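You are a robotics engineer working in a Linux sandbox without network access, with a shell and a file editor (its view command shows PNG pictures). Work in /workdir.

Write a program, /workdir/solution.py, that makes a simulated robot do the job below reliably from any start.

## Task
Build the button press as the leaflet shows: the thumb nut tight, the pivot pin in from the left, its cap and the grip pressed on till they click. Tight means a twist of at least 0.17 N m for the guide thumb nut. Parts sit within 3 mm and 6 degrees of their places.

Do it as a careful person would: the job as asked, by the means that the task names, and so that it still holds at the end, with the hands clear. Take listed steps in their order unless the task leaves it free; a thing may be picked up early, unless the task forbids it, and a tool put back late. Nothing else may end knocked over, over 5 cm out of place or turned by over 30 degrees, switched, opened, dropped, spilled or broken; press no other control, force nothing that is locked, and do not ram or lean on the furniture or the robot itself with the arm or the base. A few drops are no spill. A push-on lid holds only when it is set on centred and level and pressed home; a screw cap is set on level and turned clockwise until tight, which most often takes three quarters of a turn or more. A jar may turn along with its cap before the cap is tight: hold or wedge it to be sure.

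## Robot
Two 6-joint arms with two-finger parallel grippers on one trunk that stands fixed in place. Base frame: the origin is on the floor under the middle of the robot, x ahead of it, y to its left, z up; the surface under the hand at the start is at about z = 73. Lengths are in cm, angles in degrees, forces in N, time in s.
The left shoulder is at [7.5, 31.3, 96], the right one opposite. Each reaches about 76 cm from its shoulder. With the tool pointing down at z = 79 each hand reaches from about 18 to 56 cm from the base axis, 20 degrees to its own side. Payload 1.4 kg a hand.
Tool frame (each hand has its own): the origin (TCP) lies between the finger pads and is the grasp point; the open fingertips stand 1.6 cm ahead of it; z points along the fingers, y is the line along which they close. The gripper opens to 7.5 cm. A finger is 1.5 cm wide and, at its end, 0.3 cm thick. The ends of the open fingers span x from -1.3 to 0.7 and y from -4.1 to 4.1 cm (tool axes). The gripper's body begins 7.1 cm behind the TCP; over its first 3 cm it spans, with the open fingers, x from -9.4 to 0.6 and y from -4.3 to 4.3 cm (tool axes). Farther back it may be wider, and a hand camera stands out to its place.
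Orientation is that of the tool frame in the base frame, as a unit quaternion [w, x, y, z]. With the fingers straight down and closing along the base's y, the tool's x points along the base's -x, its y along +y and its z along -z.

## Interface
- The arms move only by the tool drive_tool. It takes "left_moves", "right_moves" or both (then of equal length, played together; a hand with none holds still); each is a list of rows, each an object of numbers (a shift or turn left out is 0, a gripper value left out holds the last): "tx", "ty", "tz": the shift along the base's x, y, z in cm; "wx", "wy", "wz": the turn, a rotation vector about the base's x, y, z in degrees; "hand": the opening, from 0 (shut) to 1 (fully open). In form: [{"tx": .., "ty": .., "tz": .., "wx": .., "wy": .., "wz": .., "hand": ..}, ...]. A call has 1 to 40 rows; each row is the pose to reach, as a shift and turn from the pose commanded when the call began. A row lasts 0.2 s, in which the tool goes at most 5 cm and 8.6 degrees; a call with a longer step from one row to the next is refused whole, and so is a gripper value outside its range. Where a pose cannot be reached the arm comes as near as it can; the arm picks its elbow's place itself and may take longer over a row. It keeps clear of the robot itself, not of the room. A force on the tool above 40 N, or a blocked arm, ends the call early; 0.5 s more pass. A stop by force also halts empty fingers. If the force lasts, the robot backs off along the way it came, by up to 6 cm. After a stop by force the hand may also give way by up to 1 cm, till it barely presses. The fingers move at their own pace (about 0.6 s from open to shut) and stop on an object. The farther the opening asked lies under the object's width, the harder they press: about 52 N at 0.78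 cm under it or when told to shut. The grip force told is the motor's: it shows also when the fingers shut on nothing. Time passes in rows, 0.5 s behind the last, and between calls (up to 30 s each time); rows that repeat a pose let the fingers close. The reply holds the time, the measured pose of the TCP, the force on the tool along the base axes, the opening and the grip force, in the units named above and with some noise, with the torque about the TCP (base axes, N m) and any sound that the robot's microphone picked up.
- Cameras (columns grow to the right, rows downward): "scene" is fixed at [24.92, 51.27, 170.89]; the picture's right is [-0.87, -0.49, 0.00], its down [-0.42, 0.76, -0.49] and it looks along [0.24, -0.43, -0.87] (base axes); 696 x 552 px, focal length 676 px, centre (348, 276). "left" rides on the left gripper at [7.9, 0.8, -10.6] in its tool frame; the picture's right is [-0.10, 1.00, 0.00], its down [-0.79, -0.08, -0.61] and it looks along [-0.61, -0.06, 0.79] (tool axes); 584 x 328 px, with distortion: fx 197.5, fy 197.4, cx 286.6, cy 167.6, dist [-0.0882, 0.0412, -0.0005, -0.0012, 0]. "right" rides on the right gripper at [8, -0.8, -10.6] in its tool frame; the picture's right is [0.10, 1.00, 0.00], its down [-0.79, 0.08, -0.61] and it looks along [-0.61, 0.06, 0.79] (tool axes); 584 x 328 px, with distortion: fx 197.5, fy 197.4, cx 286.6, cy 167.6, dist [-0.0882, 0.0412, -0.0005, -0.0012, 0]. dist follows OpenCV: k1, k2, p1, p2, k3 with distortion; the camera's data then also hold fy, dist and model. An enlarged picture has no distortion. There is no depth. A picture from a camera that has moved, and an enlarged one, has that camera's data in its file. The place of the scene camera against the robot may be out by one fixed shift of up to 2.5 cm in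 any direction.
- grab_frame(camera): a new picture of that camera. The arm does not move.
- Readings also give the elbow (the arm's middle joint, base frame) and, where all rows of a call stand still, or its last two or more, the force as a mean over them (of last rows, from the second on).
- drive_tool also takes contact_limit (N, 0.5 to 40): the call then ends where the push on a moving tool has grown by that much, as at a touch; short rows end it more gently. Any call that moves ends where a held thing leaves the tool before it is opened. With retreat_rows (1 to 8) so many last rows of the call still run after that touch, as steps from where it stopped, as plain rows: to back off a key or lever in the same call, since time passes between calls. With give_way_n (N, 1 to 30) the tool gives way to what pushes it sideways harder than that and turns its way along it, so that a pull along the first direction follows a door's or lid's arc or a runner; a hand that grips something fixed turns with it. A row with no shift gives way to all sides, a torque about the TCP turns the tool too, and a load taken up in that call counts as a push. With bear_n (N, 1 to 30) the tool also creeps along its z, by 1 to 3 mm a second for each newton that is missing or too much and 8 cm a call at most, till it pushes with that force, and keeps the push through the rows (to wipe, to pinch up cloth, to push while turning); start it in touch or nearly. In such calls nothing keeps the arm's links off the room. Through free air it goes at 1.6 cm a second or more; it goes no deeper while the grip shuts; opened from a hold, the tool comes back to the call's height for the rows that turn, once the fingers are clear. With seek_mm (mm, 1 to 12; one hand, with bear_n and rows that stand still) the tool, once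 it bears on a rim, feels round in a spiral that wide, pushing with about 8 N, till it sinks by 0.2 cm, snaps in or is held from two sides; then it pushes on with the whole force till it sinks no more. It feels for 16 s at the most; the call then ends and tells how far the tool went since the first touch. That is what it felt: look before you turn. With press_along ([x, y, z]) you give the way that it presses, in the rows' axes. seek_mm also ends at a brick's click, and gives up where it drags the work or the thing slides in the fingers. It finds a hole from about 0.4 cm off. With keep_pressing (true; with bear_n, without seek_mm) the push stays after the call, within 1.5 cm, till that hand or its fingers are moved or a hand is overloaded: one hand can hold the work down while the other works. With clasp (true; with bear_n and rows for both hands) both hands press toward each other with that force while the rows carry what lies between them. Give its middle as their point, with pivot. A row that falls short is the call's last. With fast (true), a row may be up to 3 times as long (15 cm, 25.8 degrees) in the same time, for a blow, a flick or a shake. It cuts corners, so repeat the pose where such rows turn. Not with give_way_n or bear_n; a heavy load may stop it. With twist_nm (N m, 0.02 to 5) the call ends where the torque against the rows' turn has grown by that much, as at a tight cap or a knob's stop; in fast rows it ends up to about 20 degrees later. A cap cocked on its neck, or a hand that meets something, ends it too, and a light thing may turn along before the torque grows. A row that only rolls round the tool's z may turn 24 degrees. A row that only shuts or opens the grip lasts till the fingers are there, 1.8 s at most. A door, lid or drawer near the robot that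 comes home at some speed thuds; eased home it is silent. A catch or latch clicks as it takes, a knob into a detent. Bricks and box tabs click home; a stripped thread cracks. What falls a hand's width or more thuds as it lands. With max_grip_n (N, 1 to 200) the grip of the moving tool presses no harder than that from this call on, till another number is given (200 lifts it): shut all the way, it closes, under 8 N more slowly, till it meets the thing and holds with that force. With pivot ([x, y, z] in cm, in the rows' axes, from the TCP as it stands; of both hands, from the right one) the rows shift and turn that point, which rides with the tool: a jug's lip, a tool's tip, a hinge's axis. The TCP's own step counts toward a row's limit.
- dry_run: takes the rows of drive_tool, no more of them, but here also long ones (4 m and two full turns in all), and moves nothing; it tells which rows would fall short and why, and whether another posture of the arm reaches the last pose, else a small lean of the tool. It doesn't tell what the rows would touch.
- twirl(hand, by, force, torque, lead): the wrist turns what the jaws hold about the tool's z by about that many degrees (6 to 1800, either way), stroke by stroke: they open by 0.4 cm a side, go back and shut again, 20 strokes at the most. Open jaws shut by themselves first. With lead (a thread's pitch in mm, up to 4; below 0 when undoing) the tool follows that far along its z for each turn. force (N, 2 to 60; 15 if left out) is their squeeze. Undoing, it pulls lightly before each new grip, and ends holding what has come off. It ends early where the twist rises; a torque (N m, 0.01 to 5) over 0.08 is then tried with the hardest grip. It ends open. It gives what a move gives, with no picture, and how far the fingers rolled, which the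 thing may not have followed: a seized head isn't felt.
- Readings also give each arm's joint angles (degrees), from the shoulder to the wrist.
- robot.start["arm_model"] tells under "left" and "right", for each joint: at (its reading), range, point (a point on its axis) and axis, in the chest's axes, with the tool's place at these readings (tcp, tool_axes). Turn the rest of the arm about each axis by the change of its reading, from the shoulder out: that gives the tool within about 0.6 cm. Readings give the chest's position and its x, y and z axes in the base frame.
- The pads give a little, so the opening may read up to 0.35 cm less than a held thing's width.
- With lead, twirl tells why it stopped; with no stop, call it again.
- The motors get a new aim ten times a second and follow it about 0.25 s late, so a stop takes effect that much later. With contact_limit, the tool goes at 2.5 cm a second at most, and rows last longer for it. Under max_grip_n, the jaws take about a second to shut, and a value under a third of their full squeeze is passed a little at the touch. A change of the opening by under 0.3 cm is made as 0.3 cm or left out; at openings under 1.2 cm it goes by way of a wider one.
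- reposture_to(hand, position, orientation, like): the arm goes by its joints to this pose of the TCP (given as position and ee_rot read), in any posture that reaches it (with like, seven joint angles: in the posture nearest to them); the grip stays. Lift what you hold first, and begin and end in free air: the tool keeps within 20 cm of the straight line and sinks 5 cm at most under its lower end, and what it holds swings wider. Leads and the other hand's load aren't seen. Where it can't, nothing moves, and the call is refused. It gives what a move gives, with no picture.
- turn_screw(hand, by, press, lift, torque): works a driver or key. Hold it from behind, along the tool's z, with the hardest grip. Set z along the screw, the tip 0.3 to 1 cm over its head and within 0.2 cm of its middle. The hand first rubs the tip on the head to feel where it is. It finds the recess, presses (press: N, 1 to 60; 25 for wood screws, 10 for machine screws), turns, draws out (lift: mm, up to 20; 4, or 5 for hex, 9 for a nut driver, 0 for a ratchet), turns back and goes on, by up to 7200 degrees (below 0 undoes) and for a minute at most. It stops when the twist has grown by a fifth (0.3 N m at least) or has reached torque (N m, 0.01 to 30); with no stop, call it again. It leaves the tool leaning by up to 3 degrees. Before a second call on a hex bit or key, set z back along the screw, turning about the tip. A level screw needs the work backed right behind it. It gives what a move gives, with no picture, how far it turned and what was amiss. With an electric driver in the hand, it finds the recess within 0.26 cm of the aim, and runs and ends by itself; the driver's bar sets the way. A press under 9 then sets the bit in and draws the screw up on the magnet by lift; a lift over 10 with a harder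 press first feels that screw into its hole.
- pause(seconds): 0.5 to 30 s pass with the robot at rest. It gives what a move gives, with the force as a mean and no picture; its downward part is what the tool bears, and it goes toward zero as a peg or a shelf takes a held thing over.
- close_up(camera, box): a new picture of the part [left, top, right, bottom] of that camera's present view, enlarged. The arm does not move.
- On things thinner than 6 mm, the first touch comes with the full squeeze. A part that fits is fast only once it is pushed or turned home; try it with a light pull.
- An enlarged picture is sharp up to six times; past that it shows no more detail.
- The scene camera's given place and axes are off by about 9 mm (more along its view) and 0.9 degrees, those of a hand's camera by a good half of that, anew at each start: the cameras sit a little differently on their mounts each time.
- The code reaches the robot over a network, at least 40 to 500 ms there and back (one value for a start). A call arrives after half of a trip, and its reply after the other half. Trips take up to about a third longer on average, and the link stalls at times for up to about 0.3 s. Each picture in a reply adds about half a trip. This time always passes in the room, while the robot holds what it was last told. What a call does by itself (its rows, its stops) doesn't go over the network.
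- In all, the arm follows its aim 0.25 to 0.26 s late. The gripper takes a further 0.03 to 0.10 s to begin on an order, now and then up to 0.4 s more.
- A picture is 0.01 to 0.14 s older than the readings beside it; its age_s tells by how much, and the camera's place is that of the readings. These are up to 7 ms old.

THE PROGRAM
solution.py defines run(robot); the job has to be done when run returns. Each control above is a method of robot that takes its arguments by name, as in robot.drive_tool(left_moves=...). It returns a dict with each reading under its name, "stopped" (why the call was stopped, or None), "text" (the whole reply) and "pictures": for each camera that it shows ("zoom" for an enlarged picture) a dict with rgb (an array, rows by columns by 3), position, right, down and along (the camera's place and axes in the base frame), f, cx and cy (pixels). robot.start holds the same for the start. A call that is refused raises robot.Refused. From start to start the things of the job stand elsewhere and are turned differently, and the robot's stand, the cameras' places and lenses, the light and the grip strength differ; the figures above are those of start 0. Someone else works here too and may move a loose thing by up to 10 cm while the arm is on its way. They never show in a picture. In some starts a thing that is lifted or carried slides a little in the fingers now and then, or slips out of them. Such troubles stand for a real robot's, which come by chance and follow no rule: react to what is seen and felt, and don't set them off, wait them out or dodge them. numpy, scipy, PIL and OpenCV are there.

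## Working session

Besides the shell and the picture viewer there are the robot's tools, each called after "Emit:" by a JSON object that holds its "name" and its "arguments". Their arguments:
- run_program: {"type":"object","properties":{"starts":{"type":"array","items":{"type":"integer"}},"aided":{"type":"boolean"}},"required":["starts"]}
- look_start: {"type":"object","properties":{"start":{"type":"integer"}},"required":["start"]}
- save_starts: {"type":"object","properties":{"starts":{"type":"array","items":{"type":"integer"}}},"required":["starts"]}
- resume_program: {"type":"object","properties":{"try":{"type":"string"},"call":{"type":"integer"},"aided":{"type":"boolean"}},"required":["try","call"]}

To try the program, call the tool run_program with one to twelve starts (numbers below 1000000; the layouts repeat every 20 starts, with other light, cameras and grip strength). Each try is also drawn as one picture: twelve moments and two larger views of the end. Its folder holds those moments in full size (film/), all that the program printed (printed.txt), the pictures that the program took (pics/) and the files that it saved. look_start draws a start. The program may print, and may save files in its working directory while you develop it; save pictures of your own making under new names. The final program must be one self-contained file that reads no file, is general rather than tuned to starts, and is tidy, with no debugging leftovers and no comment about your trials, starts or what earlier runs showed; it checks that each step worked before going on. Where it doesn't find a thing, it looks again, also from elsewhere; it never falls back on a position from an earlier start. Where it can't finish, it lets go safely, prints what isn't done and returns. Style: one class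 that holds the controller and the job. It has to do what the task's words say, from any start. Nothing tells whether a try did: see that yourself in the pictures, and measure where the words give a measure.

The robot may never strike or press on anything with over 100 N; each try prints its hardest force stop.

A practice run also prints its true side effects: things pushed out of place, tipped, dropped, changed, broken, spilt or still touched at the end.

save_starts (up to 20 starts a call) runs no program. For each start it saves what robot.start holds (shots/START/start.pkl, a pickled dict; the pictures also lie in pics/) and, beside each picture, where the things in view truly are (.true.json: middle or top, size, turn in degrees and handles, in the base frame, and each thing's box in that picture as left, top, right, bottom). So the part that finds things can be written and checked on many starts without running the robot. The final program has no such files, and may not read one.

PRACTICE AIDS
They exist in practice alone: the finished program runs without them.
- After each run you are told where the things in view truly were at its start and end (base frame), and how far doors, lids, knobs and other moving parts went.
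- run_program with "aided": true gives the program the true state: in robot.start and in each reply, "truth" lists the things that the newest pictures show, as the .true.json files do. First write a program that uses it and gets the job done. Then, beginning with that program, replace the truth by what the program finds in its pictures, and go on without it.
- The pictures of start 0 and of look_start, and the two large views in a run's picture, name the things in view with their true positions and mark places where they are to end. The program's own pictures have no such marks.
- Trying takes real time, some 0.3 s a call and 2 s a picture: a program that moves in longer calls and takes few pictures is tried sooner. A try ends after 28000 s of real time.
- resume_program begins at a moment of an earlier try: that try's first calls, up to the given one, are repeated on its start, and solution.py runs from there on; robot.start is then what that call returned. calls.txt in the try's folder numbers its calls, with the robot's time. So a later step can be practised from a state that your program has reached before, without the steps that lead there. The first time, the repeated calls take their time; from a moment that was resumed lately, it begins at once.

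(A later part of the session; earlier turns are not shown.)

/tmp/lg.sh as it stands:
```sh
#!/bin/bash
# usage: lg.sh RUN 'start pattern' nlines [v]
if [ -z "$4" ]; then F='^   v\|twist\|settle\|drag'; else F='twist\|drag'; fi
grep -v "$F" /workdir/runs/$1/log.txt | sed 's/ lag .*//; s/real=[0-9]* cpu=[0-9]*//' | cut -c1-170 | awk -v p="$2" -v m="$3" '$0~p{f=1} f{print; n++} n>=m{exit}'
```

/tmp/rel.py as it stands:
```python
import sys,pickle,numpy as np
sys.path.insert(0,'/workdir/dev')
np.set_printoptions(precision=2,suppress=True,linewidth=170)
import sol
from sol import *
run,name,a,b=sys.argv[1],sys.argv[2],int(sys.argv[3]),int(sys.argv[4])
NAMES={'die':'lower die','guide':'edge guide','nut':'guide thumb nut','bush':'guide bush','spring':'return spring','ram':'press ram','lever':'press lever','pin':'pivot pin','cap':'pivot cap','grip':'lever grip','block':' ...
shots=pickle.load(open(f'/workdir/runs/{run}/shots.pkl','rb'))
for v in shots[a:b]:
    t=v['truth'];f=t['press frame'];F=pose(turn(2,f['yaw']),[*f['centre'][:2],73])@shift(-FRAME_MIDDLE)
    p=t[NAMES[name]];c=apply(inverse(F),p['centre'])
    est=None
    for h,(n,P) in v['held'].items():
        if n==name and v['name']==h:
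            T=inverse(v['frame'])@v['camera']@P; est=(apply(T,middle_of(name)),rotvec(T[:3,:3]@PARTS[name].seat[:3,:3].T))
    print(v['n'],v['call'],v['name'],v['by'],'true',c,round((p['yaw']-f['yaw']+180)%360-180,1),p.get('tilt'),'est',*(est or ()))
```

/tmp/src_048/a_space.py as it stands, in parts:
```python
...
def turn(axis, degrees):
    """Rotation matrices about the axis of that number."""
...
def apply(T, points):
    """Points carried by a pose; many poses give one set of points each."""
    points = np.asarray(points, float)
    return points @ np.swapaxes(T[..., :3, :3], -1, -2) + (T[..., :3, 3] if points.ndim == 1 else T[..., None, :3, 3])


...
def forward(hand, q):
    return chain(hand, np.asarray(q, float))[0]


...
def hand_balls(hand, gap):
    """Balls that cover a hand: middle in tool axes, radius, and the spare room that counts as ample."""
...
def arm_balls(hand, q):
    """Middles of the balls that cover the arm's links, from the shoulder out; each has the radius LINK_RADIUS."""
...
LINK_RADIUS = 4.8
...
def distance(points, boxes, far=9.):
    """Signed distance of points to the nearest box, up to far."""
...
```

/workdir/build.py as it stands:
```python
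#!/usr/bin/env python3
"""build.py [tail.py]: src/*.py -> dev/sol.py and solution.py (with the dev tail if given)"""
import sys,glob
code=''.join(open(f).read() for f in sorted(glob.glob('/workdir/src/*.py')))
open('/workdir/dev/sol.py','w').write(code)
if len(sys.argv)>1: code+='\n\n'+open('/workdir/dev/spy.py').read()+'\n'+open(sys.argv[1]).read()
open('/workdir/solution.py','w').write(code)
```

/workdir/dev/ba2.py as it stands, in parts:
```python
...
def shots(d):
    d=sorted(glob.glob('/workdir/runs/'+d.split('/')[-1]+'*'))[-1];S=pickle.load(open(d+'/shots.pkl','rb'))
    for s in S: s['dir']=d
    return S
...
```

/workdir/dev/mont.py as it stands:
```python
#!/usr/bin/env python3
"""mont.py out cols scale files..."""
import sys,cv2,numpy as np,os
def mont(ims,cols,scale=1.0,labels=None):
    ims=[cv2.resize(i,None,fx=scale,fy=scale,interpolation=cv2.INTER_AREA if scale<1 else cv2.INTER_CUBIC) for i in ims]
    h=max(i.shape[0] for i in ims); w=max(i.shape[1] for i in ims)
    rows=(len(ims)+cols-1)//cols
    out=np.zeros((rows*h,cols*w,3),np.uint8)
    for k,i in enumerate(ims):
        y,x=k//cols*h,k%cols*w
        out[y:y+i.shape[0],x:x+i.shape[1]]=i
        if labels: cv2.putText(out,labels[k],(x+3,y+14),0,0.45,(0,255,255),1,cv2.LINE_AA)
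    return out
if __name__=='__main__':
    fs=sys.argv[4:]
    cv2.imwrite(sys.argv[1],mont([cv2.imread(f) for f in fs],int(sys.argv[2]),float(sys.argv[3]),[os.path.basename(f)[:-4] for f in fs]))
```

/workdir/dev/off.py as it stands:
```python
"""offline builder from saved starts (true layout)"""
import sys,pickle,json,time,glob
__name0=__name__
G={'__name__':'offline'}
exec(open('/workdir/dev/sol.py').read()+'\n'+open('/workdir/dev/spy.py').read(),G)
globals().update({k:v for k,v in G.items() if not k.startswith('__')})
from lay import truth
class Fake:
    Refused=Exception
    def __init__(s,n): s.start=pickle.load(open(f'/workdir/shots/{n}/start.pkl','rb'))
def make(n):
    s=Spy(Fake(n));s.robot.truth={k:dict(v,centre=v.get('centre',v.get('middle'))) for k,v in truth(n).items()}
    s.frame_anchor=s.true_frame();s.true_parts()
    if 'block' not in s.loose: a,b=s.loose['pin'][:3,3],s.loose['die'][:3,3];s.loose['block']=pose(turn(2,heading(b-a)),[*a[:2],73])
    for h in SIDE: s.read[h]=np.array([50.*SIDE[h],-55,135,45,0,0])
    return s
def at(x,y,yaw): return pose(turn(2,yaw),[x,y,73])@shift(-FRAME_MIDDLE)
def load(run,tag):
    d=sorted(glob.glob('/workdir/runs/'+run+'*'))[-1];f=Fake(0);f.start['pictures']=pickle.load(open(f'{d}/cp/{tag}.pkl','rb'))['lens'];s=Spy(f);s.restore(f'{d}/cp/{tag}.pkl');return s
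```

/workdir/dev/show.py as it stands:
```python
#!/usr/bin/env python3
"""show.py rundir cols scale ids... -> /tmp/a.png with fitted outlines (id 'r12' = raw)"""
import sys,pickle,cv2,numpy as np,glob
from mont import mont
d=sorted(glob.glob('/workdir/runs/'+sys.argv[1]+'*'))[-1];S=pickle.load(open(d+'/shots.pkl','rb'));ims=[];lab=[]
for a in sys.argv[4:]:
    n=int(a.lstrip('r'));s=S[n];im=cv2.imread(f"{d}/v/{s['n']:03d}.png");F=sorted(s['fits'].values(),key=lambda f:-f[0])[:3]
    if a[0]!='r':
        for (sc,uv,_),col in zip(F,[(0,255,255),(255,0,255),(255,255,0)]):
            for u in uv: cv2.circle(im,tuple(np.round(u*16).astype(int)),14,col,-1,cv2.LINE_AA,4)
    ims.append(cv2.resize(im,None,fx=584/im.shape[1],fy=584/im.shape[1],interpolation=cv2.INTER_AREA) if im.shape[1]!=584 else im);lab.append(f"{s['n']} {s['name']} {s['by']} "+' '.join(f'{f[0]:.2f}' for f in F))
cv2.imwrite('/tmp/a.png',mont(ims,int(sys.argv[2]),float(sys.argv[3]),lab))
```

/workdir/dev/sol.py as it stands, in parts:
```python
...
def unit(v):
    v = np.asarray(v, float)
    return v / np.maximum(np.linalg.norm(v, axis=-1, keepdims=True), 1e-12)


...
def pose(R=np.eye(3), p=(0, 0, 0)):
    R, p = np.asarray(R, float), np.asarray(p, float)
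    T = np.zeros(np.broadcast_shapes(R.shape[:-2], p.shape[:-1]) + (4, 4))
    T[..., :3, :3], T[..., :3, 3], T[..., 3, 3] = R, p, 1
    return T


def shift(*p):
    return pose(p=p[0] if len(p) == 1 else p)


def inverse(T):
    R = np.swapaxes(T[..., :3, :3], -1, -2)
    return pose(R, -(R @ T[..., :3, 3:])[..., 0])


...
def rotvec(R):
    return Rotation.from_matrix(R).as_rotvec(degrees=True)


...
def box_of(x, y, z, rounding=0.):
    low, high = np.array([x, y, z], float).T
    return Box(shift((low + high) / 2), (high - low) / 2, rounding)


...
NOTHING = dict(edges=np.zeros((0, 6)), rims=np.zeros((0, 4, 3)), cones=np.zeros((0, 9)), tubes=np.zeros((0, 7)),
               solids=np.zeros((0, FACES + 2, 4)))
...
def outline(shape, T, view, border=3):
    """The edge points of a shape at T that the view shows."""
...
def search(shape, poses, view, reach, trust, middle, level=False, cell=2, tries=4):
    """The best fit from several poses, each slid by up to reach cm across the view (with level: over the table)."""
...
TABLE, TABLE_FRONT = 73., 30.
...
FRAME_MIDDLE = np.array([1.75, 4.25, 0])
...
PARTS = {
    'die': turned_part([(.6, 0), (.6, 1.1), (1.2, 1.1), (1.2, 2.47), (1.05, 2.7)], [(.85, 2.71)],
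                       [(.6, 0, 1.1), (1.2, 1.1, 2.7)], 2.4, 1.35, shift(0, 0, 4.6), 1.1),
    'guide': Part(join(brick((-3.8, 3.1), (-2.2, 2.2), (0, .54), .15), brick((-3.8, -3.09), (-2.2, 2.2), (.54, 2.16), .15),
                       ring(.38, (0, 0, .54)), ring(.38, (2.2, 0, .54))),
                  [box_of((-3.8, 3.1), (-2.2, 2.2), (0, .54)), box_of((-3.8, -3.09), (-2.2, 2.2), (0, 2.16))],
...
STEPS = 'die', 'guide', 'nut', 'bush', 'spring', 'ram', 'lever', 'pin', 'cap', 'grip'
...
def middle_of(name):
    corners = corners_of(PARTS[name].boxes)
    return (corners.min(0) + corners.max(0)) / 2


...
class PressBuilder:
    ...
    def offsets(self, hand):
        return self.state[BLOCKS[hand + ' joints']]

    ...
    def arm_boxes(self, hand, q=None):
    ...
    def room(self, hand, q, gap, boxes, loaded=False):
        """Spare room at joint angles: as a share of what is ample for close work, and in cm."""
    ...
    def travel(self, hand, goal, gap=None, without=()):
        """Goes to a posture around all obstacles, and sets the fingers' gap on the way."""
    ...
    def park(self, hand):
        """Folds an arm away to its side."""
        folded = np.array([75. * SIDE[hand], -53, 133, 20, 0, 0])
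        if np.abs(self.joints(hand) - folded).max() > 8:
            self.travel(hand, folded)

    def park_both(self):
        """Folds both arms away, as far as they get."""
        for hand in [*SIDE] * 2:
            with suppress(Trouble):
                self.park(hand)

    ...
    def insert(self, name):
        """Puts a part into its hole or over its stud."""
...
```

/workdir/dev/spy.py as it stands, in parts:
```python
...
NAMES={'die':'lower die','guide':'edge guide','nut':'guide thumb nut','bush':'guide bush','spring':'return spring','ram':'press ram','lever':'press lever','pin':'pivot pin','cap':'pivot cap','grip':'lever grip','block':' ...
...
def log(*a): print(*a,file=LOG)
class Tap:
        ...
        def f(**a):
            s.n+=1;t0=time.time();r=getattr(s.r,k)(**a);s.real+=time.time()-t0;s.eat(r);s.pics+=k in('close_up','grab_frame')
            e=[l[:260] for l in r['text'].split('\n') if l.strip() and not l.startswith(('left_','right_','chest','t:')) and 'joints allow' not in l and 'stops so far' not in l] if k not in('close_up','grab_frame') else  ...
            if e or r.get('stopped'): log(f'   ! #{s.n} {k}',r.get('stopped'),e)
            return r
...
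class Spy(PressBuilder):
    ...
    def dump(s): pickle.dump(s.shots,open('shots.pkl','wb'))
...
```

```bash
cd /workdir; export OMP_NUM_THREADS=1; cat > /tmp/aa3.py <<'E'
import sys,re;sys.path.insert(0,'/workdir/dev')
from off import *
s=make(0);out=pickle.load(open('/workdir/runs/050_start5/aa.pkl','rb'))
def pts(h,q): return np.r_[arm_balls(h,q),apply(forward(h,q),[(-4.4,0,-15),(-4.4,0,-8),(0,0,0),(8,0,-11.5)])]
rows=[]
for qr,qs,t in out:
    m=re.search(r'row (\d+): the arm would meet the other',t)
    s.read['right']=qr
    if not m: rows.append((-9,s.room('left',qs,7.5,s.arm_boxes('right'))[1].min().round(1),t[:70]));continue
    q=qs[int(m[1])-1];s.read['left']=q
    D=np.linalg.norm(pts('left',q)[:,None]-pts('right',qr),axis=2);i,j=np.unravel_index(D.argmin(),D.shape)
    balls=hand_balls('left',7.5);P=np.r_[apply(forward('left',q),balls[:,:3]),arm_balls('left',q)[3:]];sp=distance(P,s.arm_boxes('right'))-np.r_[balls[:,3],[LINK_RADIUS]*11]
    rows.append((round(float(sp.min()),1),int(i),int(j),float(D.min().round(1)),qr[:2].round().tolist(),q.round().tolist()))
rows.sort(key=lambda r:-r[0])
for r in rows[:40]: print(r)
print(len(rows),np.percentile([r[0] for r in rows if r[0]>-9],[0,10,50,90,100]))
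for r in rows:
    if r[0]==-9: print(r)
E
python /tmp/aa3.py | head -70; grep -n "def distance" -A14 src/a_space.py
```

```text
(4.2, 7, 13, 13.5, [60.0, 20.0], [-21.0, 46.0, 72.0, 60.0, 12.0, -12.0])
(4.0, 7, 13, 13.3, [60.0, 20.0], [-21.0, 47.0, 75.0, 33.0, 15.0, -74.0])
(3.9, 7, 13, 13.1, [60.0, 20.0], [-22.0, 43.0, 84.0, 55.0, 33.0, -54.0])
(3.6, 7, 13, 13.4, [60.0, 20.0], [-21.0, 45.0, 87.0, 11.0, -4.0, -24.0])
(3.2, 8, 13, 11.7, [60.0, 20.0], [-26.0, 43.0, 53.0, 12.0, 55.0, -78.0])
(2.4, 16, 7, 11.4, [-44.0, -54.0], [-72.0, 18.0, 74.0, 78.0, -66.0, 87.0])
(2.4, 16, 5, 10.9, [-60.0, -35.0], [-64.0, 18.0, 72.0, 40.0, -66.0, 53.0])
(2.0, 16, 8, 9.9, [-60.0, -35.0], [-69.0, 20.0, 61.0, 25.0, -59.0, -29.0])
(1.7, 16, 5, 9.5, [-60.0, -35.0], [-71.0, -11.0, 116.0, -12.0, -64.0, -77.0])
(1.5, 12, 9, 12.0, [-75.0, -52.0], [-79.0, 41.0, 53.0, -21.0, 60.0, -90.0])
(1.4, 16, 7, 10.0, [-44.0, -54.0], [-74.0, 33.0, 43.0, 74.0, -64.0, -5.0])
(1.1, 13, 8, 11.4, [-75.0, -52.0], [-80.0, 23.0, 85.0, 6.0, 42.0, 1.0])
(1.0, 13, 9, 11.1, [-75.0, -52.0], [-80.0, 40.0, 61.0, 5.0, 10.0, -12.0])
(0.8, 17, 5, 9.9, [-75.0, -52.0], [-66.0, 3.0, 104.0, 11.0, -2.0, 87.0])
(0.8, 16, 4, 11.0, [-60.0, -35.0], [-75.0, 24.0, 61.0, 68.0, -45.0, -30.0])
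(0.7, 11, 13, 9.4, [60.0, 20.0], [-30.0, 11.0, 99.0, -13.0, 5.0, 88.0])
(0.5, 16, 8, 6.6, [-0.0, 10.0], [-60.0, 25.0, 54.0, 15.0, -63.0, -73.0])
(0.4, 15, 5, 12.3, [-75.0, -52.0], [-78.0, 13.0, 72.0, 69.0, -10.0, -83.0])
(0.4, 16, 3, 10.7, [-60.0, -35.0], [-81.0, 10.0, 82.0, 39.0, -20.0, -77.0])
(0.3, 13, 15, 12.7, [40.0, 20.0], [-41.0, -1.0, 111.0, 75.0, -57.0, 51.0])
(0.2, 13, 8, 10.4, [-75.0, -52.0], [-81.0, 32.0, 63.0, 31.0, 4.0, -20.0])
(0.1, 13, 7, 10.4, [-75.0, -52.0], [-82.0, 17.0, 88.0, 22.0, 13.0, -0.0])
(0.1, 16, 8, 10.0, [-0.0, 10.0], [-68.0, 24.0, 78.0, -9.0, -18.0, 20.0])
(0.1, 16, 13, 10.1, [40.0, 20.0], [-41.0, 9.0, 63.0, 51.0, 1.0, -86.0])
(0.1, 16, 16, 11.2, [60.0, 20.0], [-25.0, 44.0, 61.0, 66.0, -43.0, -25.0])
(0.0, 16, 17, 13.4, [-0.0, 10.0], [-74.0, 27.0, 55.0, 46.0, -6.0, -68.0])
(0.0, 12, 13, 9.6, [40.0, 20.0], [-32.0, 36.0, 64.0, 32.0, 41.0, 17.0])
(-0.1, 13, 7, 10.2, [-75.0, -52.0], [-82.0, 19.0, 78.0, 65.0, 22.0, -20.0])
(-0.1, 16, 4, 8.5, [-60.0, -35.0], [-70.0, 22.0, 81.0, -13.0, -60.0, 30.0])
(-0.1, 17, 13, 7.5, [60.0, 20.0], [-32.0, 1.0, 75.0, 32.0, 23.0, 27.0])
(-0.3, 16, 6, 9.6, [-75.0, -52.0], [-62.0, -16.0, 119.0, 2.0, -51.0, 47.0])
(-0.3, 17, 14, 7.1, [40.0, 20.0], [-43.0, 6.0, 79.0, 55.0, 47.0, 69.0])
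(-0.3, 12, 13, 9.3, [60.0, 20.0], [-33.0, 2.0, 98.0, 18.0, 16.0, -41.0])
(-0.4, 16, 8, 6.0, [-60.0, -35.0], [-69.0, 23.0, 67.0, 10.0, -60.0, 102.0])
(-0.4, 12, 13, 9.0, [40.0, 20.0], [-33.0, 25.0, 75.0, 29.0, 52.0, 16.0])
(-0.5, 13, 8, 9.8, [-75.0, -52.0], [-83.0, 24.0, 74.0, 42.0, -0.0, -102.0])
(-0.5, 17, 4, 7.3, [-75.0, -52.0], [-72.0, 30.0, 60.0, 46.0, -2.0, 65.0])
(-0.5, 12, 4, 9.4, [-60.0, -35.0], [-85.0, 44.0, 55.0, 16.0, 40.0, -33.0])
(-0.5, 16, 17, 7.7, [-60.0, -35.0], [-77.0, 55.0, 48.0, 3.0, -45.0, -95.0])
(-0.5, 17, 5, 8.5, [-0.0, 10.0], [-75.0, 13.0, 93.0, -19.0, 53.0, 94.0])
210 [-4.7 -3.  -1.4  0.8  4.2]
(-9, np.float64(-0.8), 'every row is in reach')
(-9, np.float64(2.3), 'every row is in reach')
(-9, np.float64(-1.0), 'every row is in reach')
(-9, np.float64(-1.0), 'every row is in reach')
(-9, np.float64(-1.1), 'every row is in reach')
(-9, np.float64(-2.2), 'every row is in reach')
(-9, np.float64(0.2), 'every row is in reach')
(-9, np.float64(-0.4), 'every row is in reach')
(-9, np.float64(1.8), 'every row is in reach')
(-9, np.float64(0.7), 'every row is in reach')
(-9, np.float64(0.7), 'every row is in reach')
(-9, np.float64(0.5), 'every row is in reach')
(-9, np.float64(-1.2), 'every row is in reach')
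(-9, np.float64(-0.2), 'every row is in reach')
(-9, np.float64(1.6), 'every row is in reach')
(-9, np.float64(1.8), 'every row is in reach')
(-9, np.float64(0.7), 'every row is in reach')
(-9, np.float64(1.0), 'every row is in reach')
(-9, np.float64(-0.6), 'every row is in reach')
(-9, np.float64(1.1), 'every row is in reach')
(-9, np.float64(0.9), 'every row is in reach')
(-9, np.float64(0.6), 'every row is in reach')
(-9, np.float64(0.5), 'every row is in reach')
(-9, np.float64(-0.5), 'every row is in reach')
(-9, np.float64(-0.8), 'every row is in reach')
(-9, np.float64(1.4), 'every row is in reach')
(-9, np.float64(0.4), 'every row is in reach')
(-9, np.float64(0.9), 'every row is in reach')
(-9, np.float64(2.1), 'every row is in reach')
236:def distance(points, boxes, far=9.):
237-    """Signed distance of points to the nearest box, up to far."""
238-    flat = points.reshape(-1, 3).astype(np.float32)
239-    best = np.full(len(flat), far, np.float32)
240-    columns = np.ascontiguousarray(flat.T)
241-    for b in boxes:
242-        middle, reach = b.pose[:3, 3], np.abs(b.pose[:3, :3]) @ b.half + far
243-        near = np.flatnonzero((np.abs(columns - np.float32(middle)[:, None]) < reach[:, None]).all(0))
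244-        if len(near):
245-            local = np.float32(b.pose[:3, :3].T) @ (columns[:, near] - np.float32(middle)[:, None])
246-            x, y, z = np.abs(local) - np.float32(b.half - [b.round, b.round, 0])[:, None]
247-            side = np.hypot(np.maximum(x, 0), np.maximum(y, 0)) + np.minimum(np.maximum(x, y), 0) - np.float32(b.round)
248-            d = np.hypot(np.maximum(side, 0), np.maximum(z, 0)) + np.minimum(np.maximum(side, z), 0)
249-            best[near] = np.minimum(best[near], d)
250-    return best.reshape(points.shape[:-1])
```

```bash
cd /workdir; export OMP_NUM_THREADS=1; sed -n 100,171p src/a_space.py; cat > /tmp/aa4.py <<'E'
import sys,re,os;sys.path.insert(0,'/workdir/dev')
from off import *
s=make(0);out=pickle.load(open('/workdir/runs/050_start5/aa.pkl','rb'))
B=[];F=[]
for qr,qs,t in out:
    m=re.search(r'row (\d+): the arm would meet the other',t)
    if m: B.append((qs[int(m[1])-1],qr));F+=[(q,qr) for q in qs[max(int(m[1])-6,0):int(m[1])-1]]
    elif 'every' in t: F+=[(q,qr) for q in qs[20:]]
n0=len(B)
for run,tag in (('048_start87','fail_travel_930'),('048_start103','fail_travel_902'),('048_start128','fail_travel_1036'),('048_start134','fail_travel_2167'),('046_start94','fail_travel_1091')):
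    s=load(run,tag);B.append((s.read['left'],s.read['right']));print(s.read,s.offsets('left'),s.offsets('right'))
pickle.dump((B,F),open('/tmp/BF.pkl','wb'))
L,R=(np.array([b[i] for b in B]) for i in (0,1))
def cloud(h,q):
    T=forward(h,q);return np.concatenate([arm_balls(h,q),apply(T,[(-4.4,0,-15),(-4.4,0,-8),(0,0,0),(8,0,-11.5)])],1)
def gapd(A,Bb): return np.linalg.norm(A[:,:,None]-Bb[:,None],axis=-1).min((1,2))
D=gapd(cloud('left',L),cloud('right',R));bad=np.flatnonzero(D>11.3);print(bad,D[bad])
for k in bad:
    for h,o,qa,qb in (('left','right',L[k],R[k]),('right','left',R[k],L[k])):
        w=arm_balls(h,qa)[12];P=cloud(o,qb[None])[0];d=np.linalg.norm(P-w,axis=1);j=d.argmin()
        T=forward(h,qa);R4=turn(2,qa[0])@turn(1,qa[1:4].sum()-180)
        if d[j]<19: print(k,h,j,d[j].round(1),'tool',(T[:3,:3].T@(P[j]-w)).round(1),'link4',(R4.T@(P[j]-w)).round(1),'link5',((T[:3,:3]@turn(2,-qa[5])).T@(P[j]-w)).round(1),qa[4:].round())
E
python /tmp/aa4.py
```

```text
def wrap(degrees):
    return (degrees + 180) % 360 - 180


# ---------------------------------------------------------------- the arms

SIDE = {'left': 1, 'right': -1}
OTHER = {'left': 'right', 'right': 'left'}
LOWEST = np.array([-147., -87, 3, -87, -87, -117])
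HIGHEST = np.array([147., 117, 174, 87, 87, 117])
STIFFNESS = np.array([80., 80, 80, 10, 10, 10])
UPPER_ARM, FOREARM, FOREARM_OFFSET, ELBOW_BEND, WRIST_LINK = 26.4, 25.224, 6., 13.761, 7.4
WRIST_TO_TOOL = np.array([4.4, 0, 16.63])
FINGERS_DOWN = np.diag([-1., 1, -1])
FULL_GAP = 7.5
SWEEP = np.array([1, 1, 1, .6, .5, .3])  # how far each joint swings the hand


def arm_base(hand):
    return np.array([6, 30 * SIDE[hand], 96.])


def chain(hand, q):
    """Tool pose, shoulder, elbow, end of the forearm and wrist for joint angles."""
    a = np.radians(q)
    out = np.stack([np.cos(a[..., 0]), np.sin(a[..., 0]), 0 * a[..., 0]], -1)

    def link(pitch):
        return np.sin(pitch)[..., None] * out + np.cos(pitch)[..., None] * Z

    pitch = a[..., 1:4].sum(-1)
    shoulder = arm_base(hand) + 2 * out
    elbow = shoulder + UPPER_ARM * link(a[..., 1])
    cuff = elbow + FOREARM * link(a[..., 1] + a[..., 2] - np.radians(ELBOW_BEND))
    wrist = cuff + WRIST_LINK * link(pitch)
    R = turn(2, q[..., 0]) @ turn(1, np.degrees(pitch) - 180) @ turn(0, q[..., 4]) @ turn(2, q[..., 5]) @ FINGERS_DOWN
    return pose(R, wrist + R @ WRIST_TO_TOOL), shoulder, elbow, cuff, wrist


def forward(hand, q):
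    return chain(hand, np.asarray(q, float))[0]


def joints_for(hand, T):
    """Joint angles for tool poses, and the degrees left to the nearest limit (below 0: out of reach)."""
    R = T[..., :3, :3]
    wrist = T[..., :3, 3] - R @ WRIST_TO_TOOL - arm_base(hand)
    swing = heading(wrist)
    M = turn(2, -swing) @ R @ FINGERS_DOWN
    pitch = np.arctan2(M[..., 0, 2], M[..., 2, 2])
    out = np.hypot(wrist[..., 0], wrist[..., 1]) - 2 + WRIST_LINK * np.sin(pitch)
    up = wrist[..., 2] + WRIST_LINK * np.cos(pitch)
    cos = (out ** 2 + up ** 2 - UPPER_ARM ** 2 - FOREARM ** 2) / (2 * UPPER_ARM * FOREARM)
    bend = np.arccos(np.clip(cos, -1, 1))
    lift = np.degrees(np.arctan2(out, up) - np.arctan2(FOREARM * np.sin(bend), UPPER_ARM + FOREARM * np.cos(bend)))
    elbow = np.degrees(bend) + ELBOW_BEND
    q = np.stack([swing, lift, elbow, np.degrees(pitch) + 180 - lift - elbow,
                  -np.degrees(np.arcsin(np.clip(M[..., 1, 2], -1, 1))),
                  np.degrees(np.arctan2(M[..., 1, 0], M[..., 1, 1]))], -1)
    spare = np.minimum(q - LOWEST, HIGHEST - q).min(-1)
    return q, np.minimum(spare, np.where(cos > 1, -10 - 100 * (cos - 1), (np.degrees(bend) - 18) / 2))


def jacobian(hand, q, point):
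    """Motion of a point of the tool (cm, then degrees) for one degree of each joint."""
    T, shoulder, elbow, cuff, wrist = chain(hand, q)
    R = turn(2, q[0])
    axes = np.array([Z, R[:, 1], R[:, 1], R[:, 1], R @ turn(1, q[1:4].sum() - 180)[:, 0], -T[:3, 2]])
    arms = apply(T, point) - np.array([arm_base(hand), shoulder, elbow, cuff, wrist, wrist])
    return np.r_[np.radians(np.cross(axes, arms)).T, axes.T]


{'left': array([-76.49,  35.08,  55.89,  72.7 ,  54.02,  75.  ]), 'right': array([-75.7 , -53.54, 133.65,  21.66,   0.69,  -1.47])} [ 1.04  0.8  -0.39 -0.46 -1.43 -1.1 ] [ 0.82  0.18 -0.02 -2.04 -1.16  1.86]
{'left': array([-77.65,  33.75,  67.84,  65.9 ,  39.61, -96.82]), 'right': array([-75.1 , -54.2 , 134.61,  15.42,   1.57,  -0.34])} [ 0.72  0.65 -0.58  4.65 -0.67 -2.59] [ 1.08  0.24 -0.37  3.47 -2.4   0.31]
{'left': array([-76.08,  18.56,  89.82,  61.07,  36.86, -99.31]), 'right': array([-76.45, -52.98, 132.74,  23.66,   1.48,   1.54])} [ 0.43  1.21 -0.47 -0.53  1.39 -3.48] [ 0.96  0.56  0.13 -2.97 -0.72 -1.4 ]
{'left': array([-88.11,  35.24,  89.02,  36.87,  62.32, -93.08]), 'right': array([-67.87, -32.68,  93.06,  47.42,  -0.71,  -3.08])} [ 2.89  0.27  0.81  3.74 -1.11 -1.3 ] [ 2.17 -0.16 -0.19 -1.8   0.64  1.  ]
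{'left': array([-93.59,  45.48,  56.9 ,  76.29,  56.85, -71.32]), 'right': array([  0.48,  30.5 , 115.28,  37.25,  -0.54, -69.3 ])} [ 2.97  0.22  0.85  3.8  -1.08 -1.35] [ 2.16 -0.19 -0.27 -1.88  0.51  0.86]
[  1   2  17  21  24  34  64  78  96 109 113 115 125 129 136 137 138 140] [11.75 12.33 11.38 12.03 13.69 11.39 11.31 13.42 12.67 13.11 11.66 13.42 13.28 13.47 11.98 13.6  14.49 13.51]
1 left 6 15.0 tool [-13.    5.7   4.9] link4 [  2.7 -14.7   1.5] link5 [ 8.4 11.4  4.9] [ -25. -103.]
2 left 6 14.8 tool [-12.3  -0.4   8.1] link4 [  1.2 -13.5  -5.8] link5 [-1.9 12.2  8.1] [-10. -83.]
17 left 7 11.8 tool [-2.7 -7.8 -8.4] link4 [  2.9 -11.4   1.1] link5 [-2.6 -7.9 -8.4] [42.  1.]
21 left 9 12.0 tool [-7.2 -2.3 -9.3] link4 [ -2.3 -11.7  -1.7] link5 [-2.4  7.2 -9.3] [ 60. -90.]
24 left 6 16.2 tool [ -7.2 -13.6   5.2] link4 [  8.3 -13.9  -0.5] link5 [ -6.  -14.1   5.2] [-20.   5.]
64 left 5 18.2 tool [  2.1 -10.9  14.5] link4 [  6.5 -16.9   2.4] link5 [ 9.3 -6.  14.5] [-66.  47.]
78 left 7 18.6 tool [-8.1 10.9 12.7] link4 [ 13.1  -4.8 -12.3] link5 [ 7.1 11.6 12.7] [ -6. -68.]
96 left 15 16.9 tool [-11.6 -11.5   4.6] link4 [16.2 -2.9 -4. ] link5 [  1.7 -16.2   4.6] [-57.  51.]
96 right 13 16.4 tool [-10.1   7.4  10.7] link4 [ 3.1 15.8 -3.2] link5 [-12.5  -0.7  10.7] [30. 40.]
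109 left 16 15.2 tool [ -3.7 -11.7  -9. ] link4 [ -7.3 -13.1   2.3] link5 [-11.6  -3.8  -9. ] [ 33. -54.]
109 right 7 17.4 tool [ 4.5 16.7  1.4] link4 [16.8  2.6 -3.9] link5 [16.7 -4.5  1.4] [-40. -90.]
113 right 8 16.2 tool [-0.1 16.2  0.4] link4 [16.2 -0.3 -0.2] link5 [16.2  0.1  0.4] [-40. -90.]
115 left 16 18.3 tool [  0.6 -15.7  -9.3] link4 [ -6.9 -13.5  10.1] link5 [ -5.8 -14.6  -9.3] [ -4. -24.]
115 right 7 17.6 tool [ 4.9 16.7  2.9] link4 [16.7  1.8 -5.4] link5 [16.7 -4.9  2.9] [-40. -90.]
125 left 16 18.5 tool [ -7.7 -13.6  -9.8] link4 [-11.  -13.4   6.5] link5 [-15.2   3.6  -9.8] [ 15. -74.]
125 right 7 17.5 tool [ 4.2 16.8  2.6] link4 [16.8  1.5 -4.7] link5 [16.8 -4.2  2.6] [-40. -90.]
129 left 16 17.0 tool [  7.2 -15.1  -2.7] link4 [-10.2 -13.6  -0.1] link5 [  4.  -16.3  -2.7] [ 12. -12.]
129 right 7 17.8 tool [ 4.1 17.3  1.3] link4 [17.3  2.2 -3.6] link5 [17.3 -4.1  1.3] [-40. -90.]
136 left 7 14.5 tool [  6.2  -1.4 -13. ] link4 [ -0.2 -14.2   2.5] link5 [  2.9   5.6 -13. ] [54. 75.]
137 left 4 13.9 tool [-12.5   0.8  -6.1] link4 [ -0.7 -13.5  -3.3] link5 [ 2.3 12.3 -6.1] [ 40. -97.]
138 left 5 14.5 tool [-11.1   4.1  -8.4] link4 [  2.3 -14.3  -0.2] link5 [ 5.8 10.3 -8.4] [ 37. -99.]
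140 left 1 17.3 tool [-5.8 11.9 11.1] link4 [13.2  8.4 -7.5] link5 [ 9.5  9.3 11.1] [ 57. -71.]
```

```bash
cd /workdir; cat > /tmp/probe_aa.py <<'E'
def run(robot):
    s=PressBuilder(robot)
    s.fixtures=[box_of((TABLE_FRONT,120),(-60,60),(TABLE,TABLE+24))]
    s.park_both()
    def show(r): return [l[:200] for l in r['text'].split('\n') if l.strip() and not l.startswith(('left_','right_','chest','t:'))]
    for qr in ([-75,-53,133,20,0,0],[-40,-53,133,20,0,0]):
      s.travel('right',np.array(qr,float))
      for q in ([-76,19,90,61,37,-99],[-76,35,56,72,54,75],[-77,34,68,66,40,-97]):
        q=np.array(q,float);s.travel('left',q+[14,0,0,0,0,0]);a=s.read['left']
        qs=a+np.outer(np.arange(1,31),[-1,0,0,0,0,0]);rows=forward('left',qs);o=s.aim['left']
        v=np.c_[rows[:,:3,3]-o[:3,3],rotvec(rows[:,:3,:3]@o[:3,:3].T)]
        t=robot.dry_run(left_moves=[dict(zip(('tx','ty','tz','wx','wy','wz'),x)) for x in v.tolist()])['text'];print(qr[0],a.round(),t[:40],t[t.find('('):][:90])
      s.park('left')
E
python build.py /tmp/probe_aa.py
```

```text
(no output)
```

Emit:
{"name": "run_program", "arguments": {"starts": [128,5]}}

```text
start 128: the program ran to its end; ended at 83 s after 20 calls; force stops 0; side effects: none; picture: runs/051_start128/film.png
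truly, at the start (base frame, cm): press frame middle [53.9, 0.5, 85.1], turned -90.0 degrees; lower die middle [53.8, 25.8, 76.4], turned -57.0 degrees; guide bush middle [68.0, 18.2, 74.8], turned 65.0 degrees; return spring middle [33.0, 36.1, 74.2], turned -37.0 degrees; press ram middle [43.0, 35.0, 78.0], turned 120.0 degrees; press lever middle [34.7, -15.4, 74.0], turned 28.0 degrees; pivot pin middle [50.9, 30.4, 77.0], turned -57.0 degrees; edge guide middle [55.4, -22.5, 74.1], turned -77.0 degrees; lever grip middle [42.0, -30.2, 74.4], turned 123.0 degrees; guide thumb nut middle [45.2, -18.1, 73.9], turned -73.0 degrees; die block middle [50.9, 30.4, 74.6], turned -57.0 degrees; torn waist middle [39.0, -71.0, 74.7], turned -90.0 degrees; new waist middle [50.0, -71.0, 74.7], turned -90.0 degrees
truly, at the end (base frame, cm): press frame middle [53.9, 0.5, 85.1], turned -90.0 degrees; lower die middle [53.8, 25.8, 76.4], turned -57.0 degrees; guide bush middle [68.0, 18.2, 74.8], turned 65.0 degrees; return spring middle [33.0, 36.1, 74.2], turned -37.0 degrees; press ram middle [43.0, 35.0, 78.0], turned 120.0 degrees; press lever middle [34.7, -15.4, 74.0], turned 28.0 degrees; pivot pin middle [50.9, 30.4, 77.0], turned -57.0 degrees; edge guide middle [55.4, -22.5, 74.1], turned -77.0 degrees; lever grip middle [42.0, -30.2, 74.4], turned 123.0 degrees; guide thumb nut middle [45.2, -18.1, 73.9], turned -73.0 degrees
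-75 [-61.  19.  90.  60.  37. -99.] left hand would fall short: row 21, 22,  (row 21: the arm would meet the other arm; short by 1.1 cm and 1.0 degrees; no clear postu
-75 [-62.  35.  55.  73.  54.  75.] left hand would fall short: row 18, 19,  (row 18: the arm would meet the other arm; short by 0.5 cm and 0.0 degrees; no clear postu
-75 [-63.  34.  68.  66.  40. -96.] left hand would fall short: row 16, 17,  (row 16: the arm would meet the other arm; short by 1.0 cm and 1.0 degrees; no clear postu
-40 [-62.  19.  91.  61.  37. -99.] every row is in reach h
-40 [-62.  36.  56.  72.  54.  75.] left hand would fall short: row 29, 30 ( (row 29: the arm would meet the other arm; short by 0.3 cm and 0.0 degrees; no clear postu
-40 [-63.  34.  69.  65.  40. -97.] every row is in reach h

start 5: the program ran to its end; ended at 79 s after 20 calls; force stops 0; side effects: none; picture: runs/051_start5/film.png
truly, at the start (base frame, cm): press frame middle [63.6, -10.0, 85.1], turned -15.0 degrees; lower die middle [61.2, 9.7, 76.4], turned -84.0 degrees; guide bush middle [33.8, 4.1, 74.8], turned -1.0 degrees; return spring middle [36.3, 32.0, 74.2], turned 33.0 degrees; press ram middle [46.9, 33.1, 78.0], turned -10.0 degrees; press lever middle [42.7, -19.4, 74.0], turned -5.0 degrees; pivot pin middle [60.6, 15.1, 77.0], turned -84.0 degrees; edge guide middle [52.9, -29.7, 74.1], turned -59.0 degrees; pivot cap middle [35.1, -29.2, 73.8], turned 150.0 degrees; lever grip middle [38.6, -41.7, 74.4], turned -132.0 degrees; guide thumb nut middle [43.2, -34.5, 73.9], turned -172.0 degrees; pink coat button middle [61.2, 58.2, 74.2], turned 146.0 degrees
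truly, at the end (base frame, cm): press frame middle [63.6, -10.0, 85.1], turned -15.0 degrees; lower die middle [61.2, 9.7, 76.4], turned -84.0 degrees; guide bush middle [33.8, 4.1, 74.8], turned -1.0 degrees; return spring middle [36.3, 32.0, 74.2], turned 33.0 degrees; press ram middle [46.9, 33.1, 78.0], turned -10.0 degrees; press lever middle [42.7, -19.4, 74.0], turned -5.0 degrees; pivot pin middle [60.6, 15.1, 77.0], turned -84.0 degrees; edge guide middle [52.9, -29.7, 74.1], turned -59.0 degrees; pivot cap middle [35.1, -29.2, 73.8], turned 150.0 degrees; lever grip middle [38.6, -41.7, 74.4], turned -132.0 degrees; guide thumb nut middle [43.2, -34.5, 73.9], turned -172.0 degrees
-75 [-62.  19.  90.  61.  37. -99.] left hand would fall short: row 20, 21,  (row 20: the arm would meet the other arm; short by 0.9 cm and 1.0 degrees; no clear postu
-75 [-62.  35.  55.  73.  54.  75.] left hand would fall short: row 18, 19,  (row 18: the arm would meet the other arm; short by 0.7 cm and 1.0 degrees; no clear postu
-75 [-63.  34.  68.  66.  40. -97.] left hand would fall short: row 16, 17,  (row 16: the arm would meet the other arm; short by 1.1 cm and 1.0 degrees; no clear postu
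-40 [-62.  19.  90.  61.  37. -99.] every row is in reach h
-40 [-62.  36.  55.  73.  54.  75.] left hand would fall short: row 29, 30 ( (row 29: the arm would meet the other arm; short by 0.3 cm and 0.0 degrees; no clear postu
-40 [-63.  34.  69.  65.  40. -97.] every row is in reach h
```

```bash
cd /workdir; export OMP_NUM_THREADS=1; /tmp/lg.sh 048_start126 'STEP guide' 24 v | cut -c1-120; n=$(awk '/STEP guide/{f=1} f&&/ held /{print substr($1,2); exit}' runs/048_start126/log.txt); python /tmp/rel.py 048_start126 guide $n $((n+20)) | grep held; /tmp/lg.sh 048_start110 'STEP guide' 30 v | cut -c1-120
```

```text
[#278 t=427 ] STEP guide
[#278 t=427 ] plan guide right 45 w 4.4 skew 0 cost 3.0 (array([ 45.26, -37.24]), array([0., 0., 1.]))
   v173 guide loose 0.52 [ 0.08 -0.08  0.31]
   v174 guide loose 0.57 [-0.06 -0.02 -0.02]
   settle in 3
   v175 right held True 0.57 [-0.09  0.1   0.03] [ 0.03 -0.17  0.05]
[#290 t=447 ] take right guide True gap 4.38 [ -8.  73.  47.  30. -33. -42.]
   v176 right held True 0.74 [-0.07  0.1   0.03] [ 1.08 -0.88  0.03]
[#296 t=458 ] set_down ['right'] None
[#296 t=458 ] plan guide right 20 w 4.4 skew 0 cost 0.6 None
   v177 guide loose 0.56 [ 0.36 -0.12 -0.53]
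   v178 guide loose 0.41 [-0.03 -0.19 -0.05]
   settle in 3
   v179 right held True 0.66 [0.07 0.27 0.5 ] [ 4.84 -4.97  0.5 ]
[#308 t=472 ] take right guide True gap 4.38 [-16.  65.  63.  70.   9. -27.]
   v180 right frame ok 0.51 [-0.02  0.02  0.   -0.   -0.   -0.01]
   v181 right held True 0.55 [ 0.02 -0.01  0.14] [-0.03 -1.45 -0.1 ]
   v182 left frame ok 0.64 [-0.06 -0.05 -0.01 -0.   -0.    0.14]
   v183 left held True 0.47 [-0.05 -0.    0.16] [ 0.14  0.26 -0.01]
   settle in 3
   v184 right frame ok 0.60 [-0.    0.    0.    0.   -0.    0.01]
   v185 right held True 0.56 [-0.   -0.    0.02] [-0.01 -0.43  0.01]
   v186 left frame ok 0.65 [-0.02 -0.02 -0.   -0.   -0.    0.06]
   v187 left held False 0.53 [0. 0. 0.] [0. 0. 0.]
175 290 right see_held true [36.51 22.65  2.3 ] 28.0 1 est [36.38 22.64  1.91] [-1.13  0.3  28.43]
176 292 right see_held true [24.86  1.14  2.1 ] 45.0 1 est [24.87  1.17  2.11] [-0.8   0.16 45.13]
179 308 right see_held true [25.18  1.73  2.5 ] 45.0 1 est [25.46  1.88  1.76] [-0.47  0.02 44.61]
181 312 right see_held true [ 5.89 -0.4   9.8 ] 0.0 8 est [ 6.3  -0.31  9.41] [-0.71  0.02  0.28]
183 314 left see_held true [ 5.89 -0.4   9.8 ] 0.0 8 est
185 320 right see_held true [5.91 0.1  9.3 ] 0.0 9 est [6.32 0.17 9.21] [ 0.26  0.14 -0.28]
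187 322 left see_held true [5.91 0.1  9.3 ] 0.0 9 est
189 330 right see_held true [ 6.09 -0.3   9.4 ] 0.0 9 est [ 6.49 -0.28  9.23] [-0.98 -0.06 -0.09]
191 332 left see_held true [ 6.09 -0.3   9.4 ] 0.0 9 est
193 338 right see_held true [5.81 0.11 9.2 ] 0.0 10 est [6.17 0.09 9.15] [-0.1   1.11  0.2 ]
[#417 t=550 ] STEP guide
[#417 t=550 ] plan guide right 10 w 4.4 skew 0 cost 1.5 None
   v231 guide loose 0.54 [ 0.15  0.03 -0.25]
   v232 guide loose 0.55 [-0.06 -0.08  0.16]
   v233 right held True 0.44 [-0.2  -0.47 -0.28] [-1.42  0.38  0.32]
[#426 t=566 ] take right guide True gap 4.41 [-16.  63.  60.  67.  -1.   8.]
   v234 right frame ok 0.73 [-0.    0.01  0.    0.   -0.    0.02]
   v235 right held True 0.62 [-0.15 -0.03 -0.24] [-0.09  2.03 -0.28]
   v236 left frame ok 0.45 [ 0.01 -0.01  0.01  0.   -0.    0.02]
   v237 left held False 0.58 [0. 0. 0.] [0. 0. 0.]
   settle in 4
   v238 right frame ok 0.75 [ 0.01  0.    0.    0.   -0.    0.01]
   v239 right held None 0.00 [ 0.    0.   -0.01] [0. 0. 0.]
   v240 left frame ok 0.45 [-0.   -0.01  0.   -0.    0.    0.02]
   v241 left held False 0.62 [0. 0. 0.] [0. 0. 0.]
   v242 right frame ok 0.75 [ 0.  0.  0.  0. -0.  0.]
   v243 right held None 0.00 [0. 0. 0.] [0. 0. 0.]
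   v244 left frame ok 0.53 [ 0.01 -0.01  0.03  0.   -0.    0.01]
   v245 left held False 0.48 [0. 0. 0.] [0. 0. 0.]
   v246 right frame ok 0.75 [ 0.  0.  0.  0. -0.  0.]
   v247 right held None 0.00 [-0. -0. -0.] [-0.  0.  0.]
   v248 left frame ok 0.54 [-0.03 -0.   -0.03  0.01 -0.    0.03]
   v249 left held False 0.55 [0. 0. 0.] [0. 0. 0.]
[#451 t=595 ] enter TROUBLE the guide or its place is not seen
[#451 t=595 ] TROUBLE guide the guide or its place is not seen
   v250 right held False 0.43 [-0.01 -0.24 -0.02] [-0.13 -0.17  0.08]
[#459 t=613 ] set_down ['right'] None
[#459 t=613 ] recover [Trouble('the guide or its place is not seen')] None
   v251 scene frame ok 0.73 [-0.01  0.    0.   -0.   -0.   -0.  ]
   v253 block loose 0.86 [-0.06  0.01  0.  ]
```

```bash
cd /workdir; export OMP_NUM_THREADS=1; cat > /tmp/oth.py <<'E'
import sys,re;sys.path.insert(0,'/workdir/dev')
from off import *
rows=[]
for d in sorted(glob.glob('/workdir/runs/04[78]_start*')):
    try: shots=pickle.load(open(d+'/shots.pkl','rb'))
    except: continue
    res={int(m[1]):m[2] for m in re.finditer(r'v(\d+) \w+ held (\w+)',open(d+'/log.txt').read())}
    for v in shots:
        if v['by']!='see_held' or not v['fits'] or v['name'] in v['held']: continue
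        name=[n for n,_ in v['held'].values()][0];sc,uv,M=max(v['fits'].values(),key=lambda f:f[0])
        view=dict(camera=np.eye(4),f=v['f'],centre=v['centre'],size=np.array([584,328]),cover=NOTHING)
        whole=len(outline(PARTS[name].shape,M,view))
        t=v['truth'];f=t['press frame'];F=pose(turn(2,f['yaw']),[*f['centre'][:2],73])@shift(-FRAME_MIDDLE)
        c=apply(inverse(F),t[NAMES[name]]['centre']);T=inverse(v['frame'])@v['camera']@M;e=apply(T,middle_of(name))-c
        ray=unit((inverse(v['frame'])@v['camera'])[:3,3]-c);e-=ray*(e@ray)
        rows.append((name,round(sc,2),round(len(uv)/max(whole,1),2),round(float(np.linalg.norm(e)),2),res.get(v['n']),d.split('/')[-1],v['n']))
import collections
for name in STEPS:
    R=[r for r in rows if r[0]==name and r[1]>.42]
    if not R: continue
    a=np.array([r[1:4] for r in R]);print(name,len(R),'share',np.percentile(a[:,1],[5,50,95]),'err',np.percentile(a[:,2],[50,90,99]))
    for r in [r for r in R if r[3]>.35][:14]: print('     bad',r)
    F=[r for r in R if r[4]=='False'];print('    refused',len(F),[r[1:4] for r in F[:12]])
E
python /tmp/oth.py
```

```text
die 55 share [0.34 0.82 0.89] err [0.06 0.12 0.18]
    refused 1 [(0.77, 0.06, 0.04)]
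guide 203 share [0.52 0.78 0.93] err [0.1  0.41 0.99]
     bad ('guide', 0.5, 0.83, 0.64, 'True', '047_start103', 118)
     bad ('guide', 0.63, 0.61, 0.54, 'True', '047_start103', 122)
     bad ('guide', 0.64, 0.61, 0.69, 'True', '047_start103', 126)
     bad ('guide', 0.53, 0.86, 0.37, 'True', '048_start110', 272)
     bad ('guide', 0.65, 0.85, 0.47, 'True', '048_start110', 276)
     bad ('guide', 0.65, 0.87, 0.41, 'True', '048_start110', 284)
     bad ('guide', 0.66, 0.92, 0.39, 'True', '048_start110', 292)
     bad ('guide', 0.64, 0.89, 0.39, 'True', '048_start110', 296)
     bad ('guide', 0.48, 0.79, 0.75, 'False', '048_start121', 135)
     bad ('guide', 0.66, 0.64, 0.48, 'True', '048_start124', 144)
     bad ('guide', 0.67, 0.64, 0.42, 'True', '048_start124', 149)
     bad ('guide', 0.67, 0.64, 0.52, 'True', '048_start124', 154)
     bad ('guide', 0.67, 0.63, 0.5, 'True', '048_start124', 159)
     bad ('guide', 0.66, 0.6, 0.53, 'True', '048_start124', 164)
    refused 18 [(0.58, 0.93, 0.07), (0.62, 0.93, 0.13), (0.48, 0.81, 0.06), (0.55, 0.96, 0.07), (0.48, 0.79, 0.75), (0.53, 0.94, 0.65), (0.67, 0.79, 0.69), (0.53, 0.98, 0.66), (0.64, 0.82, 0.72), (0.74, 0.86, 0.04), (0.74, 0.87, 0.01), (0.75, 0.87, 0.05)]
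nut 72 share [0.21 0.76 0.87] err [0.09 0.18 0.74]
     bad ('nut', 0.81, 0.15, 0.7, 'True', '047_start112', 209)
     bad ('nut', 0.92, 0.2, 0.84, 'True', '047_start116', 219)
     bad ('nut', 0.88, 0.07, 0.58, 'False', '047_start89', 211)
    refused 1 [(0.88, 0.07, 0.58)]
bush 73 share [0.21 0.57 0.79] err [0.05 0.09 0.11]
    refused 0 []
spring 83 share [0.24 0.45 0.76] err [0.12 0.29 0.41]
     bad ('spring', 0.53, 0.44, 0.36, 'True', '047_start103', 240)
     bad ('spring', 0.52, 0.85, 0.46, 'False', '048_start112', 239)
     bad ('spring', 0.56, 0.76, 0.4, 'True', '048_start112', 251)
    refused 5 [(0.64, 0.23, 0.32), (0.54, 0.21, 0.14), (0.52, 0.85, 0.46), (0.6, 0.42, 0.33), (0.52, 0.38, 0.29)]
ram 183 share [0.29 0.57 0.82] err [0.11 0.18 0.77]
     bad ('ram', 0.52, 0.32, 0.6, 'True', '047_start110', 422)
     bad ('ram', 0.48, 0.28, 0.59, 'True', '047_start110', 434)
     bad ('ram', 0.5, 0.28, 1.04, 'True', '047_start110', 455)
     bad ('ram', 0.51, 0.27, 2.05, 'True', '047_start110', 459)
     bad ('ram', 0.73, 0.22, 0.65, 'True', '047_start111', 325)
     bad ('ram', 0.75, 0.21, 0.71, 'True', '047_start111', 329)
     bad ('ram', 0.68, 0.26, 0.61, 'True', '047_start111', 333)
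    refused 0 []
lever 97 share [0.35 0.54 0.95] err [0.09 0.13 0.17]
    refused 0 []
pin 64 share [0.3  0.8  0.85] err [0.09 0.17 0.23]
    refused 0 []
cap 57 share [0.65 0.77 0.81] err [0.13 0.19 0.32]
     bad ('cap', 0.48, 0.4, 0.44, 'False', '048_start124', 369)
    refused 3 [(0.54, 0.65, 0.08), (0.48, 0.4, 0.44), (0.46, 0.64, 0.16)]
grip 144 share [0.65 0.89 0.94] err [0.1  0.18 0.25]
    refused 1 [(0.6, 0.9, 0.12)]
```

```bash
cd /workdir/dev; python show.py 048_start124 2 0.68 144 142; cp /tmp/a.png /tmp/a1.png; python show.py 048_start110 2 0.68 276 274;  cp /tmp/a.png /tmp/a2.png; python show.py 048_start126 2 0.68 187 185; cp /tmp/a.png /tmp/a3.png; python show.py 047_start103 2 0.68 122 120; python - <<'E'
import cv2,numpy as np
a=[cv2.imread(f'/tmp/{n}.png') for n in('a1','a2','a3','a')]
cv2.imwrite('/tmp/a.png',np.vstack([np.hstack(a[:2]),np.hstack(a[2:])]))
E
```

```text
(no output)
```

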